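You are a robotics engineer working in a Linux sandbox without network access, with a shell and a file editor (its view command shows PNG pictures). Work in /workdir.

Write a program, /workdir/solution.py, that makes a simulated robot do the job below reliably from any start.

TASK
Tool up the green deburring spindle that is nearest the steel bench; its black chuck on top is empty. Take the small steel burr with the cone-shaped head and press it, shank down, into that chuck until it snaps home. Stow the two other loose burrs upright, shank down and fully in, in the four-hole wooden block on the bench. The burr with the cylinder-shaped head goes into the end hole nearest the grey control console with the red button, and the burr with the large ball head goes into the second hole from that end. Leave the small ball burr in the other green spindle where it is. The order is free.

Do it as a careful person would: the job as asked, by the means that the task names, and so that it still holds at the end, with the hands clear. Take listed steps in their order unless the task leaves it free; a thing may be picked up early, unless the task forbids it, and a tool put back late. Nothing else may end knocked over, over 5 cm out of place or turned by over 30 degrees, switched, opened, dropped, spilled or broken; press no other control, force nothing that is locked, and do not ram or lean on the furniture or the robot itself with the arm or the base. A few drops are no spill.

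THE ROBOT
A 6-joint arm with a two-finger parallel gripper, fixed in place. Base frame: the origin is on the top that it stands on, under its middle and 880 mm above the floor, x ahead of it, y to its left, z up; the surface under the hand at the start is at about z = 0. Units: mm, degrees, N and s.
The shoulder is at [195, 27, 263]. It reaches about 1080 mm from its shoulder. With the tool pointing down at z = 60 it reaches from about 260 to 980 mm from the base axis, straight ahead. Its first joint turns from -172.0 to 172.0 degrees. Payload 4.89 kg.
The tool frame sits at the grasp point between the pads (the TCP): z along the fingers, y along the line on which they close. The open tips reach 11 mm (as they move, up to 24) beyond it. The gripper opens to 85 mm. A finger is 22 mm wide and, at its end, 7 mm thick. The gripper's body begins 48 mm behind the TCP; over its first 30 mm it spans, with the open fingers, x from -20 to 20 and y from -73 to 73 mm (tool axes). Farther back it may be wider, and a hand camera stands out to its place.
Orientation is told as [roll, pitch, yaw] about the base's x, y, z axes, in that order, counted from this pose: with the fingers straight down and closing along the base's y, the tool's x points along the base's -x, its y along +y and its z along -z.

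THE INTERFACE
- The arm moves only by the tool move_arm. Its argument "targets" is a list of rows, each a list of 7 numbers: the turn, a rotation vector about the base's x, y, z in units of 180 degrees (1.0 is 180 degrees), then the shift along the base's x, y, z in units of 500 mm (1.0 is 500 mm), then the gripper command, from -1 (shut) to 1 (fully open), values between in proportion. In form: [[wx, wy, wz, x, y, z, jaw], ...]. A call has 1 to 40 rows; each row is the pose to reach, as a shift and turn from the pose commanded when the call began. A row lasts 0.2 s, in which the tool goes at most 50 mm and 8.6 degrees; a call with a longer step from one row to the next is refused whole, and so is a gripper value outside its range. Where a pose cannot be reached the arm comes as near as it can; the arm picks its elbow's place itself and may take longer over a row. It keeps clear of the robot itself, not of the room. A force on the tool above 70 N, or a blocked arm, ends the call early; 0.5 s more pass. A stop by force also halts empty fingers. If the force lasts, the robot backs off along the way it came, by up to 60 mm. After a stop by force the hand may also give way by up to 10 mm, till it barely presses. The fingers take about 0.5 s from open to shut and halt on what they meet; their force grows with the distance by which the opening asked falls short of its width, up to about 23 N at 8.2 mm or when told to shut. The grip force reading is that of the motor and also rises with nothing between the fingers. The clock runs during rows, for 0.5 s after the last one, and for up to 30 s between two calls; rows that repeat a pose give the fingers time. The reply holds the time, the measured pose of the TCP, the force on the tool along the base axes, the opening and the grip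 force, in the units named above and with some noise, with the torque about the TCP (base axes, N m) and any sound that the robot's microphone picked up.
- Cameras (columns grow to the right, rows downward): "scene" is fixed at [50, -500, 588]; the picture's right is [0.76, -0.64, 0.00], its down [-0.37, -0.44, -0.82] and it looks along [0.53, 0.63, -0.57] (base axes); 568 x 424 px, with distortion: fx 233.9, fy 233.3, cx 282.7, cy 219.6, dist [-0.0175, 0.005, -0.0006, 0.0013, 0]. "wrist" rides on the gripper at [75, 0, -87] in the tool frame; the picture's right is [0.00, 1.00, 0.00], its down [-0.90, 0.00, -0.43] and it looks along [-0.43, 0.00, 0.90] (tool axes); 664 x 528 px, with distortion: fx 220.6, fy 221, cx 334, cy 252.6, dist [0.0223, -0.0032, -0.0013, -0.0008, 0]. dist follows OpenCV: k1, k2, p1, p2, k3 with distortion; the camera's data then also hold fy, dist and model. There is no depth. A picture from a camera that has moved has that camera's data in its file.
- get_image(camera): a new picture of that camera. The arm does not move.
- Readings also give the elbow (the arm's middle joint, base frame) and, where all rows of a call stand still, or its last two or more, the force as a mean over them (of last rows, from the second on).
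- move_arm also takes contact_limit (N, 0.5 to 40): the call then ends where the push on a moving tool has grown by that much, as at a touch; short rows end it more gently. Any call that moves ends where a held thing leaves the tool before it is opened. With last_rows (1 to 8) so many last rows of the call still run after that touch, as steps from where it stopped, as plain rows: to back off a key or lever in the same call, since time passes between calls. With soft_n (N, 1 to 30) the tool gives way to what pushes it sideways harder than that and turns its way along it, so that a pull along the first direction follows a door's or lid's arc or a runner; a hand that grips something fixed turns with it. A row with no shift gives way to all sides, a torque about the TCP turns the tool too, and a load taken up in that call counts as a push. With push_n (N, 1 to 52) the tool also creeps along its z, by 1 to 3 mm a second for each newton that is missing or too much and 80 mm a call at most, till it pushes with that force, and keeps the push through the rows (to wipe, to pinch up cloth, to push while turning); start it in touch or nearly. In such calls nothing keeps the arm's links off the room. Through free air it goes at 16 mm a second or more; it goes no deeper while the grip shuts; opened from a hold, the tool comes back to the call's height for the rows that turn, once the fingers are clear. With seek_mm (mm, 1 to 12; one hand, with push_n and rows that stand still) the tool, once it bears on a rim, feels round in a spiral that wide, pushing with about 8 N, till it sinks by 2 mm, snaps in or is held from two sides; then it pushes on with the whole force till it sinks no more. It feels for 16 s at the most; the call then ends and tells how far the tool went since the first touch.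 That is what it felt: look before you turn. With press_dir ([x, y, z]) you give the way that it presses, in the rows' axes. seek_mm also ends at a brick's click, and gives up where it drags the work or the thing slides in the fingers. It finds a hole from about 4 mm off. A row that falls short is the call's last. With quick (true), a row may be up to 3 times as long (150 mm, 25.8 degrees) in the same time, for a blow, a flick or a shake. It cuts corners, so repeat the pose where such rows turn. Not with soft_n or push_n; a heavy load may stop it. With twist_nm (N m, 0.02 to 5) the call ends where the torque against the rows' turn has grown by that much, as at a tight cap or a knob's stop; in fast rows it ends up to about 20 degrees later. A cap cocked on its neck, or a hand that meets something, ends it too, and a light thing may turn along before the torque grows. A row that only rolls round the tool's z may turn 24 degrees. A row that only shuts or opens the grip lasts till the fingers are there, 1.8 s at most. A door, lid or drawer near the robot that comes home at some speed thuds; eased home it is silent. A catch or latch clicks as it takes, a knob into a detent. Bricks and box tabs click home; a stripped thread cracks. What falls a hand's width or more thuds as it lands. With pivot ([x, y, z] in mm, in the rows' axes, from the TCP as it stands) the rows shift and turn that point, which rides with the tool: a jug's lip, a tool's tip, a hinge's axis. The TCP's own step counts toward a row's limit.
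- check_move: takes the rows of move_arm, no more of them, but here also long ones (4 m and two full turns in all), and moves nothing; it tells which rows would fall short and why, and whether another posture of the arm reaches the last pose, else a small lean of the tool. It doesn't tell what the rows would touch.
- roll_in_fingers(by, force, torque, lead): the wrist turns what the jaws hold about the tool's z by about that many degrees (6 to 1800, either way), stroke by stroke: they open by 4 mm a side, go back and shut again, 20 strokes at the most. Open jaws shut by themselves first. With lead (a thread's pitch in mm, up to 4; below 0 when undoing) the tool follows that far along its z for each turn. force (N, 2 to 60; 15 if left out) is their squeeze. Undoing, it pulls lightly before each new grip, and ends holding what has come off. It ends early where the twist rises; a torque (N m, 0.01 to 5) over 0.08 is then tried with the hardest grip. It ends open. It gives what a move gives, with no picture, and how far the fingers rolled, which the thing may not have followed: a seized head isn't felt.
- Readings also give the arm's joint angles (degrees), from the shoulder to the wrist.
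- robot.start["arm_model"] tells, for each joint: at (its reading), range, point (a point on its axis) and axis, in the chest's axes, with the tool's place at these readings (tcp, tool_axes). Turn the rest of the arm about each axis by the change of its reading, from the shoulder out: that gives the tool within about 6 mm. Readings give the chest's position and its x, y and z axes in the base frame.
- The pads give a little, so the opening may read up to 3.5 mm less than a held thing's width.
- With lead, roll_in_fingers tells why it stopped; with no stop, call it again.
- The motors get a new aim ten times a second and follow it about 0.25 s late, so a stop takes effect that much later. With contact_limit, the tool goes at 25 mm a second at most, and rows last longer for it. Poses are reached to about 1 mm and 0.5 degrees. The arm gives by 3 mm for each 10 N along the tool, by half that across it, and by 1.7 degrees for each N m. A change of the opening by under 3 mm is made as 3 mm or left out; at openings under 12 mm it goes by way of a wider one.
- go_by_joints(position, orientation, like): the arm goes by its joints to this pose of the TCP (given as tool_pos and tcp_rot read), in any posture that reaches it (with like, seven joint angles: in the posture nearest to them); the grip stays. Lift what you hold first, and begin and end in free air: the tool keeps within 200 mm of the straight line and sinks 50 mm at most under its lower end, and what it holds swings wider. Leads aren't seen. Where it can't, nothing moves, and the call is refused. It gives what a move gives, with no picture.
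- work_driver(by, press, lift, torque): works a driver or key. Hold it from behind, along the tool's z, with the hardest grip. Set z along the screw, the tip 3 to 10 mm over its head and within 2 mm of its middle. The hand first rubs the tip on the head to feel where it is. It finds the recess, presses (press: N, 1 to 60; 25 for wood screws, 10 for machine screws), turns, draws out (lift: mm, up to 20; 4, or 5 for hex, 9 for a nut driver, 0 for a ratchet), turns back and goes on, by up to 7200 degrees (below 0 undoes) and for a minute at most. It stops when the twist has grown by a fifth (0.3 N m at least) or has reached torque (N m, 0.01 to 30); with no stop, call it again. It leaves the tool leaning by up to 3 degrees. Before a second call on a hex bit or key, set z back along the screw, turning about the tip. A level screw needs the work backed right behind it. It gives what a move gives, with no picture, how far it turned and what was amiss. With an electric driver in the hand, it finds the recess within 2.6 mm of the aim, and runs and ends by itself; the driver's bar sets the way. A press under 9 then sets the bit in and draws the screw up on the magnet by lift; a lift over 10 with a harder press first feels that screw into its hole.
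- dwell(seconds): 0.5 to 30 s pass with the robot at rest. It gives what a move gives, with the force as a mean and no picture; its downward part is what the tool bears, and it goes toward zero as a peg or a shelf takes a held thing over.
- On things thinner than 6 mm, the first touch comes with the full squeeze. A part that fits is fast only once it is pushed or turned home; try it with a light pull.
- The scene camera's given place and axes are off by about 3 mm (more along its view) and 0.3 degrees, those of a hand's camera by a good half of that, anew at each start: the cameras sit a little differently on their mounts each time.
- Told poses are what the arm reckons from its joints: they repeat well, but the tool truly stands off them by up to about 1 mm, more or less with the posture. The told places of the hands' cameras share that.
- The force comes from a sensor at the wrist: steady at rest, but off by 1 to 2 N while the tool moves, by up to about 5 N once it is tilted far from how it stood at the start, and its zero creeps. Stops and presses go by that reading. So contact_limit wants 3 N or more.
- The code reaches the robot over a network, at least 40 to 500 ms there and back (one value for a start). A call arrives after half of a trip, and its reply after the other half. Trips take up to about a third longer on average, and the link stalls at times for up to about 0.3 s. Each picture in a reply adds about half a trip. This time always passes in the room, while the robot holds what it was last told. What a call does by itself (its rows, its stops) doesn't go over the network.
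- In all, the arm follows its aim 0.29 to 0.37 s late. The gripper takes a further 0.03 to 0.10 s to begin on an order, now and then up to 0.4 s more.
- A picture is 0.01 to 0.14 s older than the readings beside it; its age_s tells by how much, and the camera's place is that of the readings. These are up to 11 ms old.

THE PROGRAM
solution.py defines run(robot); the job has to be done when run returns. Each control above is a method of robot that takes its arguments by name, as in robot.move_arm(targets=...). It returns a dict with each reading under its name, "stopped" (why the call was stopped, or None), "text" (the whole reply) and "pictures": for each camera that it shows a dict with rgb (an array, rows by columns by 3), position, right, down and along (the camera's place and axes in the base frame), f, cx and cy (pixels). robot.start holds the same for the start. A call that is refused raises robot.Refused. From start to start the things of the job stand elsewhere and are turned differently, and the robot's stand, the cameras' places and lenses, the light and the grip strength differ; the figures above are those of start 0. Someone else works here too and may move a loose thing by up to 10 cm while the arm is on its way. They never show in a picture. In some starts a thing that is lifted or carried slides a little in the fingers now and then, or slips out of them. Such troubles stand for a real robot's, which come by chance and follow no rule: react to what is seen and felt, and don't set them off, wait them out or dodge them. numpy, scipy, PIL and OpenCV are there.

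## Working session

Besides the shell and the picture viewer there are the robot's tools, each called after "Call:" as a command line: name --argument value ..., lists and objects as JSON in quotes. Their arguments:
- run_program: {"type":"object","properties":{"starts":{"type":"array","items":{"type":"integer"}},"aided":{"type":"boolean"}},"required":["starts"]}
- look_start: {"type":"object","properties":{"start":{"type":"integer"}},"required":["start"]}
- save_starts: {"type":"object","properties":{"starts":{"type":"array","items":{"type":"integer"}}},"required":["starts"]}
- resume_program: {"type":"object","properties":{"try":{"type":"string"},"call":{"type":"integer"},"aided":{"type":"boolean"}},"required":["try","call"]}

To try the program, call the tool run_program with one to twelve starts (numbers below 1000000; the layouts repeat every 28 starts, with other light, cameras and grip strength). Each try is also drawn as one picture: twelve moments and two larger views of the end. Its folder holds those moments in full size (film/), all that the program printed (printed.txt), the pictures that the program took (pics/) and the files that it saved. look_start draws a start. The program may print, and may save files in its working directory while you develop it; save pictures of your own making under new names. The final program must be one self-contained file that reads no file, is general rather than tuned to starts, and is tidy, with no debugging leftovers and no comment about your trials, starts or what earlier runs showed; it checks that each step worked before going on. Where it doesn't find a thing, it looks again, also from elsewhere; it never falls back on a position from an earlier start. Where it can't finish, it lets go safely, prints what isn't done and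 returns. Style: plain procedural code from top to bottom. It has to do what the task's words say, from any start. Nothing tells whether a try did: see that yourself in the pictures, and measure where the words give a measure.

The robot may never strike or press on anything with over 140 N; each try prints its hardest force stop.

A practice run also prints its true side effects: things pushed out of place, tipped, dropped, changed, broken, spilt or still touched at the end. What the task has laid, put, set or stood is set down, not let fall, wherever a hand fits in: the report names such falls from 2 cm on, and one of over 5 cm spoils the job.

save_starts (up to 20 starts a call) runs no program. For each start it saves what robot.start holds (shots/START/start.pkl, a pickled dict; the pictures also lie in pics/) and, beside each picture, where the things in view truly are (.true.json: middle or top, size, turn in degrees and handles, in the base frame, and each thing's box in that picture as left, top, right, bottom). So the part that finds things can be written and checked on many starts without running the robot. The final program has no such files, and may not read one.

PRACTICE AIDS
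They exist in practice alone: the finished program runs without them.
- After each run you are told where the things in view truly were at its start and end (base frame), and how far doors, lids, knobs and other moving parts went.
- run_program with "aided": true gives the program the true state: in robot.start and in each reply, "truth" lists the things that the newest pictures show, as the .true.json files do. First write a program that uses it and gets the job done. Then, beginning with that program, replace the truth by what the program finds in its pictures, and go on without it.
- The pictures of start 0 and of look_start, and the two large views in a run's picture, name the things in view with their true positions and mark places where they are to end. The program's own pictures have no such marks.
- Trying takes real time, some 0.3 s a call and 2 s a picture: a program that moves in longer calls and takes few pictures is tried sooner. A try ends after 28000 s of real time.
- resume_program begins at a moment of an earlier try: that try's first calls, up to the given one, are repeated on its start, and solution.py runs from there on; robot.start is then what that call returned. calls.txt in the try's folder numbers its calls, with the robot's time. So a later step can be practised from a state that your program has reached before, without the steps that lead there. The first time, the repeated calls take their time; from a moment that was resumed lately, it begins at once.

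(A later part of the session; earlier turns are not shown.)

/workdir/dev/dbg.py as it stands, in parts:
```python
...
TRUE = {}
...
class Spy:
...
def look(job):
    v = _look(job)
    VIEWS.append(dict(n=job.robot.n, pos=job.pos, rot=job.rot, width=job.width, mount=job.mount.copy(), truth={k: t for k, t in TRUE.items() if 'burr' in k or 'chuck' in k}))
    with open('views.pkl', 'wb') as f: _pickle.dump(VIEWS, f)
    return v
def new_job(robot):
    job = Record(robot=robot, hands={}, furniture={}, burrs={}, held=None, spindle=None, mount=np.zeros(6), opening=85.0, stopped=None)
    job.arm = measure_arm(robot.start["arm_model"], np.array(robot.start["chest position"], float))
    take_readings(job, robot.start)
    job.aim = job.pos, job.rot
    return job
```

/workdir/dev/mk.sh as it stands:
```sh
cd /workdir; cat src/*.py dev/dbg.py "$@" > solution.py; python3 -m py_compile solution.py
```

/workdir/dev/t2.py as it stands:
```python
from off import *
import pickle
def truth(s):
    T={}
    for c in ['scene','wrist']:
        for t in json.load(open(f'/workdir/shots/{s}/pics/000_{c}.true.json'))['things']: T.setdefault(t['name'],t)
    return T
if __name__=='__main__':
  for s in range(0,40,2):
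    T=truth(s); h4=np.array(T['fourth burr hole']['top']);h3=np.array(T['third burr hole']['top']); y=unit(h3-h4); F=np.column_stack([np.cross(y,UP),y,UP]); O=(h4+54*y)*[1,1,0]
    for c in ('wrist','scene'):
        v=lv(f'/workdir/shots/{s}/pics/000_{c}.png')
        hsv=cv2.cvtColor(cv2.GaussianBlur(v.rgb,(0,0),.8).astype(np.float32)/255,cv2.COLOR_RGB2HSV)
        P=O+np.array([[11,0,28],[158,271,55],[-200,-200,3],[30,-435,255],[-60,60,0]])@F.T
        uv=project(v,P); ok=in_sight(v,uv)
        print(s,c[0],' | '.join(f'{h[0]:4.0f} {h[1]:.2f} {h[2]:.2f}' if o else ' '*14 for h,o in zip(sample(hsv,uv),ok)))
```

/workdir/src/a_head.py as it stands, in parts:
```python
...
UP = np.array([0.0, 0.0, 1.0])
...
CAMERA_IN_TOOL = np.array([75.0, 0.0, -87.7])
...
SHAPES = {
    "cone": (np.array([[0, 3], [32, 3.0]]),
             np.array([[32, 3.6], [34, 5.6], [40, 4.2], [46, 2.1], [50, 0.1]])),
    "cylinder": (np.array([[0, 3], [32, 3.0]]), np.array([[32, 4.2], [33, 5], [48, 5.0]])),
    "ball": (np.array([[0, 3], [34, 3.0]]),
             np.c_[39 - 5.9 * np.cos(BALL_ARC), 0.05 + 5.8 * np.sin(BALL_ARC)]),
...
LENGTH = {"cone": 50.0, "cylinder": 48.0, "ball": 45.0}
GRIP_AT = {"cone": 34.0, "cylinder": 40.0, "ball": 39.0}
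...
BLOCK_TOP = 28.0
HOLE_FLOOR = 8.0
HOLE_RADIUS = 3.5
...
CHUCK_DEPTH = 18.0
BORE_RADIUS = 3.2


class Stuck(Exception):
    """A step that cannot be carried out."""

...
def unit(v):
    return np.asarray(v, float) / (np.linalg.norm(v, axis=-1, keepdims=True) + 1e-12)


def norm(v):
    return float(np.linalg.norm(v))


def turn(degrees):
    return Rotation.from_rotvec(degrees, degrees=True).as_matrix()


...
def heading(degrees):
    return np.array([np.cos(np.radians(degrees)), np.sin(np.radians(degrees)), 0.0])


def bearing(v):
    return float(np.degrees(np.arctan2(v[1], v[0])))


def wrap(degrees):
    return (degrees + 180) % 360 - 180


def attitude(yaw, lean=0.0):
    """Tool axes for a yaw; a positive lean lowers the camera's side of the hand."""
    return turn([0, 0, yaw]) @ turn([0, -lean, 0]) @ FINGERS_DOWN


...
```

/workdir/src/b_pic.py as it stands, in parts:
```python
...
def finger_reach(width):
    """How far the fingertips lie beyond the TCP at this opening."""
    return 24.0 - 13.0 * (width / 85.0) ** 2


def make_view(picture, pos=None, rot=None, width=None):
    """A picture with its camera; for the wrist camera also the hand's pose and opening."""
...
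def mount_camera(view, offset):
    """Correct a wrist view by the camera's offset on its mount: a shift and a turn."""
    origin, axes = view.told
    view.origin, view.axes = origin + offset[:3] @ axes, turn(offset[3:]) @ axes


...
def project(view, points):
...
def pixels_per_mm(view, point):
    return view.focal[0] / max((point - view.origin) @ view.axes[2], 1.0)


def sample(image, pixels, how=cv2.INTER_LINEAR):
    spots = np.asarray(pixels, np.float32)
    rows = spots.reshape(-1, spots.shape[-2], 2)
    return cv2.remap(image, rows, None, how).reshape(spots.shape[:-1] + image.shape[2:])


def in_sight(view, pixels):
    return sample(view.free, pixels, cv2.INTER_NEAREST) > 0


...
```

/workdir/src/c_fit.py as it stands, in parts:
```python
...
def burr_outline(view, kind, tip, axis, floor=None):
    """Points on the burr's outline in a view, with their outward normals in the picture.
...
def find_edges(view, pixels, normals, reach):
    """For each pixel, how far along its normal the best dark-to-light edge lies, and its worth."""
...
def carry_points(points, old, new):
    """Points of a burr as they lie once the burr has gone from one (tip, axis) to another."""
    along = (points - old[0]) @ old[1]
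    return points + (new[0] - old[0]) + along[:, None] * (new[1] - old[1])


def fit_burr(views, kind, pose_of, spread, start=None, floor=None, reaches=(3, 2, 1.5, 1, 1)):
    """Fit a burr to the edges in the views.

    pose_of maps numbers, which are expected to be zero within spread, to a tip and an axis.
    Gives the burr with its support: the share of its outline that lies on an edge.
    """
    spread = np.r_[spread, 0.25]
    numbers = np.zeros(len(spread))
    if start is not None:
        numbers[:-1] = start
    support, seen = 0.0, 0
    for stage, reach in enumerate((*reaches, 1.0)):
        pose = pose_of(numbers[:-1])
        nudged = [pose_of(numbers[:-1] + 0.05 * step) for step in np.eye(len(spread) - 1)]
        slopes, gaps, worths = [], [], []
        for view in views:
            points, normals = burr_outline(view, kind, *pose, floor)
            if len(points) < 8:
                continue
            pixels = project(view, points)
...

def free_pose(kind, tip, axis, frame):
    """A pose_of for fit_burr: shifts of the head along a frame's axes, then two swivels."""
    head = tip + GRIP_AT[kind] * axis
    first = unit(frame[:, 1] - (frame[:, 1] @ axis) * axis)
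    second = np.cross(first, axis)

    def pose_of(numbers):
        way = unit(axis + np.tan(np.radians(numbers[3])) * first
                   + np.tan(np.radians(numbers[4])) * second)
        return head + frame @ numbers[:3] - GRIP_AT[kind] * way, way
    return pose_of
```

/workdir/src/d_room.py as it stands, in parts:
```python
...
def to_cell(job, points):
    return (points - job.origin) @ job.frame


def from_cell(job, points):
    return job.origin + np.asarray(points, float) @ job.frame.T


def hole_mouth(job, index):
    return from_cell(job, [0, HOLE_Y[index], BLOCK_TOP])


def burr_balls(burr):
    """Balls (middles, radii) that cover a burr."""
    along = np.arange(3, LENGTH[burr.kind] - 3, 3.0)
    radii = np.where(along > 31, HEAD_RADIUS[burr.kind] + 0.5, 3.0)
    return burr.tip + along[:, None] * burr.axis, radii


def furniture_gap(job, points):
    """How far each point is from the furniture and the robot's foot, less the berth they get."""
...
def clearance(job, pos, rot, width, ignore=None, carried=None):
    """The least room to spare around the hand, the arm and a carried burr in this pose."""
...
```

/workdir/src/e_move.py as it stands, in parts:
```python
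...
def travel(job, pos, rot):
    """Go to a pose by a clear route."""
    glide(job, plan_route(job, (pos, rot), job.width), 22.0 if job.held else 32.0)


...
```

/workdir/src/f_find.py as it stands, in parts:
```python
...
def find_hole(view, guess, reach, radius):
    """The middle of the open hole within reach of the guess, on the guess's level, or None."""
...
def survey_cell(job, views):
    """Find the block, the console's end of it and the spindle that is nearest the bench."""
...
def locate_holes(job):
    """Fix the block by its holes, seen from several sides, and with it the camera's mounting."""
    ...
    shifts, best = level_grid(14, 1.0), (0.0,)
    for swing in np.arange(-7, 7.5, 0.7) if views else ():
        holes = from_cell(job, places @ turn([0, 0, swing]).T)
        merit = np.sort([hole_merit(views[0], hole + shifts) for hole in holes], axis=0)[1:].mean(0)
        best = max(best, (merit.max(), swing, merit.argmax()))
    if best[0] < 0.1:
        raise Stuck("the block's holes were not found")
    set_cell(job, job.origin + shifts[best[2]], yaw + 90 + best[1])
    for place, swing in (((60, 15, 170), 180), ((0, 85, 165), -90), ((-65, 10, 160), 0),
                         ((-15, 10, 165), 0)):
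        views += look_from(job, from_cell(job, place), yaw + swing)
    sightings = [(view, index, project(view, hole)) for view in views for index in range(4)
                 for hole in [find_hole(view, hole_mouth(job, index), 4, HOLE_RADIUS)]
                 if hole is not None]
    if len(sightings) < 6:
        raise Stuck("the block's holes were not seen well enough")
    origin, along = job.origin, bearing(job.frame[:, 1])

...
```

View /tmp/a.png

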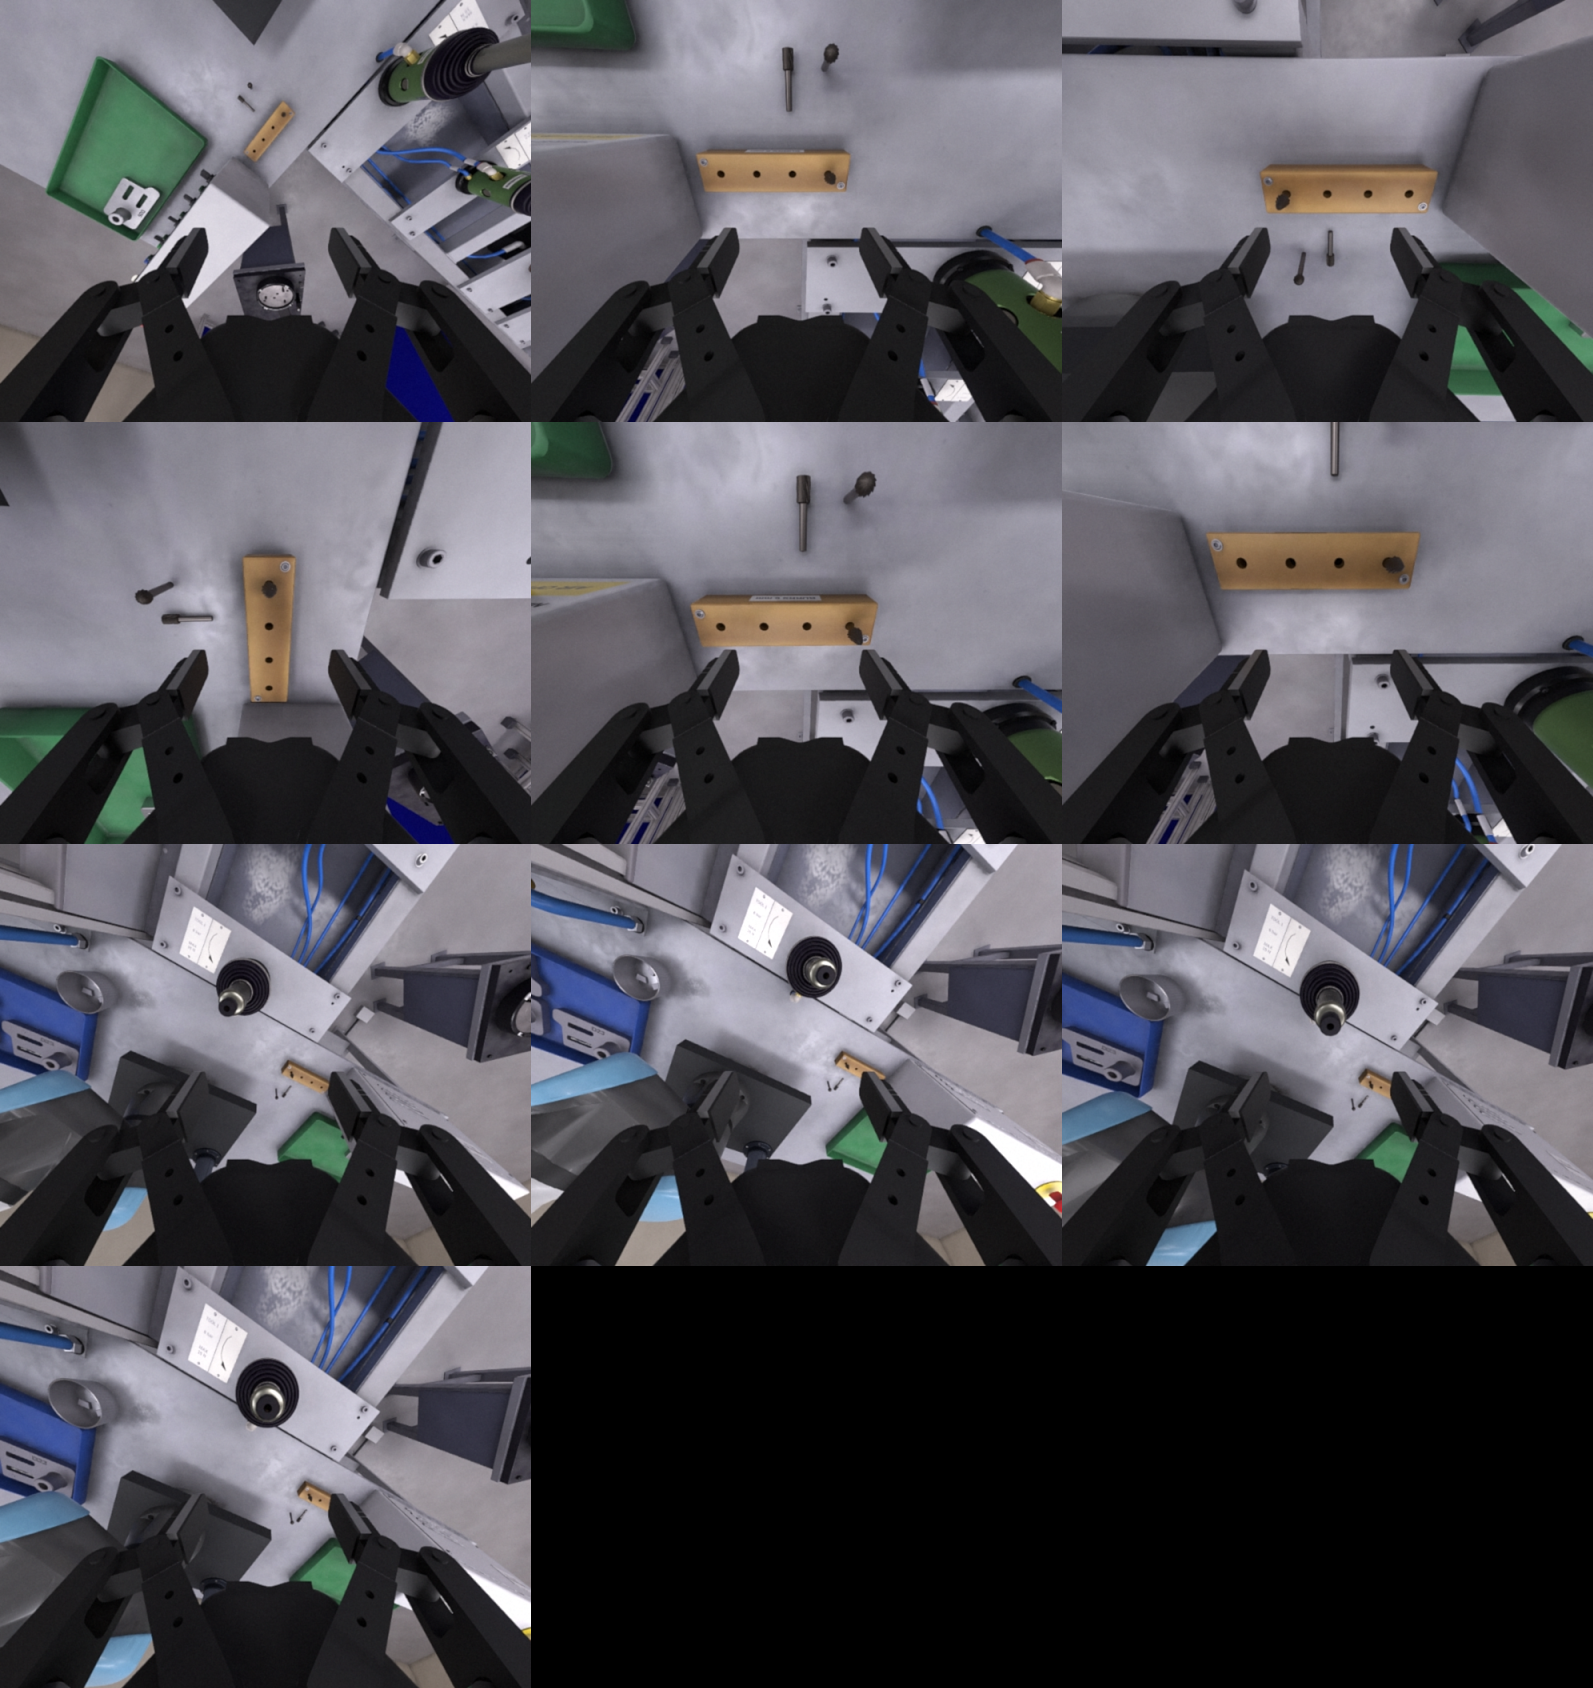

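```bash
cd /workdir; python3 - <<'E'
s=open('src/b_pic.py').read()
s=s.replace("return 24.0 - 13.0 * (width / 85.0) ** 2","return 23.8 - 13.0 * ((width - 12) / 73.0) ** 2")
open('src/b_pic.py','w').write(s)
s=open('src/c_fit.py').read()
old=s[s.index("    support, seen = 0.0, 0\n"):s.index("def free_pose")]
new='''    supports = np.zeros(len(views))
    for stage, reach in enumerate((*reaches, 1.0)):
        pose = pose_of(numbers[:-1])
        nudged = [pose_of(numbers[:-1] + 0.05 * step) for step in np.eye(len(spread) - 1)]
        slopes, gaps, worths = [], [], []
        for index, view in enumerate(views):
            points, normals = burr_outline(view, kind, *pose, floor)
            if len(points) < 12:
                continue
            pixels = project(view, points)
            gap, worth = find_edges(view, pixels + numbers[-1] * normals, normals, reach)
            if stage == len(reaches):
                supports[index] = np.mean(worth * np.exp(-0.5 * (gap / 0.55) ** 2))
                continue
            moves = [((project(view, carry_points(points, pose, other)) - pixels) * normals).sum(1)
                     for other in nudged]
            slopes.append(np.c_[np.array(moves).T / 0.05, np.ones(len(points))])
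            gaps.append(gap)
            worths.append(worth)
        if not gaps:
            break
        slope, gap, worth = np.vstack(slopes), np.concatenate(gaps), np.concatenate(worths)
        change = np.zeros(len(spread))
        for scale in (reach, reach / 2, reach / 3):
            weight = 2 * worth / (1 + ((gap - slope @ change) / scale) ** 2) ** 2
            change = np.linalg.solve((slope.T * weight) @ slope + np.diag(spread ** -2),
                                     (slope.T * weight) @ gap - numbers / spread ** 2)
        numbers += change
    tip, axis = pose_of(numbers[:-1])
    return Record(kind=kind, tip=tip, axis=axis, floor=floor, numbers=numbers[:-1],
                  support=float(np.sort(supports)[-3:].mean()) if views else 0.0, supports=supports)


'''
s=s.replace(old,new)
open('src/c_fit.py','w').write(s)
s=open('src/f_find.py').read()
s=s.replace("((0, 85, 165), -90), ((-65, 10, 160), 0),\n                         ((-15, 10, 165), 0))","((0, 85, 170), -90), ((-15, 10, 170), 0),\n                         ((-80, 10, 170), 0))")
open('src/f_find.py','w').write(s)
E
cat > src/g_burr.py <<'E'
# ---------------------------------------------------------------- finding the burrs

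def head_of(burr):
    return burr.tip + GRIP_AT[burr.kind] * burr.axis


def is_lying(burr):
    return burr.axis[2] < 0.5


def hole_of(job, burr):
    """The number of the block's hole that the burr stands in, or None."""
    for index in range(4):
        if not is_lying(burr) and norm((burr.tip - hole_mouth(job, index))[:2]) < 5:
            return index
    return None


def on_bench(kind, head, axis):
    """A burr that rests on the bench, with its head over this place."""
    tip = head - GRIP_AT[kind] * axis
    return Record(kind=kind, tip=np.r_[tip[:2], 3.0 * (axis[2] < 0.5)], axis=axis, floor=None)


def in_hole(kind, mouth, depth):
    return Record(kind=kind, tip=mouth - depth * UP, axis=UP, floor=mouth[2] + 1.5)


def open_sight(job, eye, point):
    """Whether no furniture stands between the eye and the point."""
    line = np.linspace(point + 25 * unit(eye - point), eye, 25)
    return furniture_gap(job, line).min() > -12


def good_views(job, views, point, count):
    """The views that show this point largest."""
    showing = [view for view in views if in_sight(view, project(view, point[None]))[0]
               and open_sight(job, view.origin, point)]
    return sorted(showing, key=lambda view: norm(view.origin - point))[:count]


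def refit(views, burr, reaches=(3, 2, 1.5, 1, 1)):
    """Fit a resting burr anew, as free as its way of resting leaves it."""
    if is_lying(burr):
        frame, spread = turn([0, 0, bearing(burr.axis)]), (3, 3, 0.6, 10, 0.5)
    elif burr.floor is None:
        frame, spread = np.eye(3), (3, 3, 0.6, 0.3, 0.3)
    else:
        frame, spread = np.eye(3), (1.2, 1.2, 0.6, 1.5, 1.5)
    return fit_burr(views, burr.kind, free_pose(burr.kind, burr.tip, burr.axis, frame), spread,
                    floor=burr.floor, reaches=reaches)


def dark_spots(job, view, level):
    """Places on this level over the bench that look like a burr's dark head."""
    x, y = np.meshgrid(np.arange(-450, 112, 1.5), np.arange(-520, 450, 1.5))
    grid = from_cell(job, np.stack([x, y, np.full_like(x, level)], -1))
    pixels = project(view, grid)
    grey = cv2.GaussianBlur(sample(view.grey, pixels), (0, 0), 0.8)
    ground = cv2.morphologyEx(grey, cv2.MORPH_CLOSE, cv2.getStructuringElement(cv2.MORPH_ELLIPSE, (19, 19)))
    dark = cv2.GaussianBlur((ground - grey) / (ground + 15) * in_sight(view, pixels), (0, 0), 2.2)
    spots = grid[(dark > 0.2) & (dark >= cv2.dilate(dark, np.ones((7, 7), np.uint8)))]
    return spots[furniture_gap(job, spots) > -6]


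def likeness(view, heads, axes):
    """How much darker than their flanks and ends burrs with these heads and axes would be."""
    along = np.array([-33, -27, -21, -15, -10, -2, 2.0])[:, None]
    flank = np.array([6.5, 6.5, 6.5, 6.5, 7, 9, 9])[:, None]
    spine = heads[:, None] + along * axes[:, None]
    side = unit(np.cross(axes, view.origin - heads))[:, None]
    pixels = project(view, np.stack([spine, spine + flank * side, spine - flank * side]))
    inside, left, right = sample(view.grey, pixels)
    outside = np.minimum(left, right)
    contrast = np.tanh(4 * (outside - inside) / (outside + inside + 20)) * in_sight(view, pixels[0])
    ends = sample(view.grey, project(view, heads[:, None] + np.array([[-52], [22]]) * axes[:, None]))
    lit = np.clip((ends - inside[:, [0, -1]]) / (outside - inside + 1)[:, [0, -1]].clip(1), 0, 1)
    return contrast.mean(1) * (0.4 + 0.3 * lit.sum(1))


def bench_guesses(job, views):
    """Guesses (likeness, head, axis) at burrs that stand or lie on the bench, the best first."""
    lying = unit([heading(degrees) + 0.065 * UP for degrees in range(0, 360, 6)])
    guesses = []
    for view in views:
        for level, axes in ((39.0, UP[None]), (5.5, lying)):
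            for head in dark_spots(job, view, level):
                merit = likeness(view, np.tile(head, (len(axes), 1)), axes)
                if merit.max() > 0.3 and open_sight(job, view.origin, head):
                    guesses.append((head, axes[merit.argmax()]))
    rated = []
    for head, axis in guesses:
        merits = sorted(likeness(view, head[None], axis[None])[0]
                        for view in good_views(job, views, head, 4))[-3:]
        rated.append((sum(merits) / max(len(merits), min(len(views), 2)), head, axis))
    distinct = []
    for merit, head, axis in sorted(rated, key=lambda guess: -guess[0]):
        if merit > 0.25 and not any(norm(head - other) < 6 and axis @ way > 0.9
                                    for _, other, way in distinct):
            distinct.append((merit, head, axis))
    return distinct


def name_burr(views, burr_as):
    """Fit each kind of burr to one place; the best fit notes its lead over the next."""
    fits = sorted((refit(views, burr_as(kind)) for kind in SHAPES), key=lambda fit: -fit.support)
    fits[0].lead = fits[0].support - fits[1].support
    fits[0].scale = sorted([pixels_per_mm(view, head_of(fits[0])) for view, support
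                            in zip(views, fits[0].supports) if support > 0.5] + [0, 0])[-2]
    return fits[0]


def sightings(job, views):
    """What may be burrs in the block or on the bench, the best fit first."""
    fits = []
    for index in range(4):
        mouth = hole_mouth(job, index)
        showing = good_views(job, views, mouth + 15 * UP, 4)
        if showing and all(find_hole(view, mouth, 1.5, HOLE_RADIUS) is None for view in showing):
            fits.append(name_burr(showing, lambda kind: in_hole(kind, mouth, BLOCK_TOP - HOLE_FLOOR)))
    for _, head, axis in bench_guesses(job, views)[:8]:
        fits.append(name_burr(good_views(job, views, head, 4), lambda kind: on_bench(kind, head, axis)))
    distinct = []
    for fit in sorted(fits, key=lambda fit: -fit.support):
        if fit.support > 0.4 and all(
                np.linalg.norm(burr_balls(fit)[0][:, None] - burr_balls(other)[0], axis=2).min() > 4.5
                for other in distinct):
            distinct.append(fit)
    return distinct


def is_sure(fit):
    return fit.support > 0.6 and fit.lead > 0.04 and fit.scale > 0.7


def look_at(job, point, count=2):
    """Close pictures of a point, each from another side."""
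    views, used = [], []
    now = bearing(-job.rot[:, 0])
    for back, height in ((110, 170), (160, 180), (210, 200), (150, 260), (120, 330)):
        for yaw in now + np.array([0, 50, -50, 25, -25, 75, -75, 100, -100, 130, -130, 155, -155, 180]):
            eye = np.r_[point[:2], height] - back * heading(yaw)
            rot = attitude(yaw)
            pos = eye - rot @ CAMERA_IN_TOOL
            if (len(views) < count and all(abs(wrap(yaw - other)) > 45 for other in used)
                    and open_sight(job, eye, point) and clearance(job, pos, rot, job.width) > 8):
                travel(job, pos, rot)
                views.append(look(job))
                used.append(yaw)
    return views


def find_burrs(job, kinds, views, around):
    """Find these burrs; where the views leave doubt, look closer and then from other places."""
    for kind in kinds:
        job.burrs.pop(kind, None)
    sweep = [around] + [from_cell(job, [x, y, 0]) for x, y in SWEEP]
    visited = []
    while True:
        doubts = []
        for fit in sightings(job, views) if views else ():
            if any(norm(head_of(fit) - head_of(known)) < 9 for known in job.burrs.values()):
                continue
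            if is_sure(fit) and fit.kind in kinds and fit.kind not in job.burrs:
                job.burrs[fit.kind] = fit
            elif all(norm(head_of(fit) - place) > 12 for place in visited):
                doubts.append(head_of(fit))
        if all(kind in job.burrs for kind in kinds) or not (doubts or sweep):
            return
        if doubts and len(visited) < 12:
            visited.append(doubts[0])
            sweep = doubts[1:3] + sweep
            views = look_at(job, doubts[0], 3)
        else:
            views = look_at(job, sweep.pop(0)) if sweep else []


E
python3 - <<'E'
s=open('/workdir/src/a_head.py').read()
s=s.replace("BORE_RADIUS = 3.2\n","""BORE_RADIUS = 3.2
# Cell places to look at, one after the other, for a burr that has not been seen.
SWEEP = ((-90, 20), (-75, -130), (20, 130), (-220, -30), (-75, -270), (55, -30), (-200, -200),
         (-60, 200), (-340, -30), (0, 300), (-75, -400), (-320, -250))
""")
open('/workdir/src/a_head.py','w').write(s)
E
cat > dev/m2.py <<'E'
NAME = dict(cone='cone burr', cylinder='cylinder burr', ball='large ball burr')
def run(robot):
    robot = Spy(robot)
    job = new_job(robot)
    pics = robot.start['pictures']
    views = [make_view(pics['scene']), make_view(pics['wrist'], job.pos, job.rot, job.width)]
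    survey_cell(job, views)
    vs = locate_holes(job)
    for v in views[1:]:
        if v.pos is not None: mount_camera(v, job.mount); vs.append(v)
    _s = sightings
    def s2(job, views):
        t = _time.process_time(); r = _s(job, views)
        print('  sight', robot.n, f'{_time.process_time() - t:.1f}s', [(f.kind[:3], to_cell(job, head_of(f)).round().tolist(), round(f.support, 2), round(f.lead, 2), round(f.scale, 1)) for f in r])
        return r
    globals()['sightings'] = s2
    with open('job.pkl', 'wb') as f: _pickle.dump({k: v for k, v in vars(job).items() if k != 'robot'}, f)
    find_burrs(job, list(SHAPES), vs, from_cell(job, [-90, 20, 0]))
    for k in SHAPES:
        b = job.burrs.get(k)
        print(k, None if b is None else b.tip + LENGTH[k] / 2 * b.axis - TRUE[NAME[k]]['centre'], end='; ')
    print(robot.n, robot.t)
E
dev/mk.sh dev/m2.py
python3 - <<'E'
import sys; sys.path.insert(0,'/workdir/dev')
from t2 import *
for s in range(28):
    T=truth(s); h4=np.array(T['fourth burr hole']['top']);h3=np.array(T['third burr hole']['top']); y=unit(h3-h4); F=np.column_stack([np.cross(y,UP),y,UP]); O=(h4+54*y)*[1,1,0]
    b=T.get('large ball burr')
    print(s, O[:2].round(), round(bearing(F[:,0])), None if b is None else ((b['centre']-O)@F)[:2].round(), end=' | ')
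E
```

```text
0 [ 270. -315.] 0 [-92.  48.] | 1 [413. -33.] 46 None | 2 [ 270. -315.] 0 [-156.   15.] | 3 [ 270. -265.] 0 [ 41. 122.] | 4 [ 270. -315.] 0 [-171.  -14.] | 5 [ 270. -365.] 0 [-160.  -75.] | 6 [365. 220.] 90 [-321.   37.] | 7 [365. 220.] 90 [-359.  -74.] | 8 [414. -32.] 45 [-329.  -26.] | 9 [ 270. -315.] 0 [-99.  47.] | 10 [365. 220.] 90 [-223.   30.] | 11 [ 220. -315.] 0 [45. 57.] | 12 [ 270. -365.] 0 [ 12. 169.] | 13 [ 270. -315.] 0 [-98. -56.] | 14 [ 270. -365.] 0 [-128.   82.] | 15 [ 220. -315.] 0 [ 50. -24.] | 16 [ 270. -265.] 0 [ 95. -55.] | 17 [414. -32.] 45 [-285.  -73.] | 18 [ 270. -365.] 0 [-141.   53.] | 19 [ 270. -315.] 0 [19. 93.] | 20 [ 270. -315.] 0 [-167.  -28.] | 21 [ 270. -315.] 0 [-34.  -8.] | 22 [365. 220.] 90 [-281.  -56.] | 23 [ 220. -365.] 0 [ -82. -191.] | 24 [ 414. -103.] 45 [-261.  -69.] | 25 [365. 220.] 90 [-274.   35.] | 26 [ 220. -365.] 0 None | 27 [ 270. -315.] 0 [ -52. -207.] | 
```

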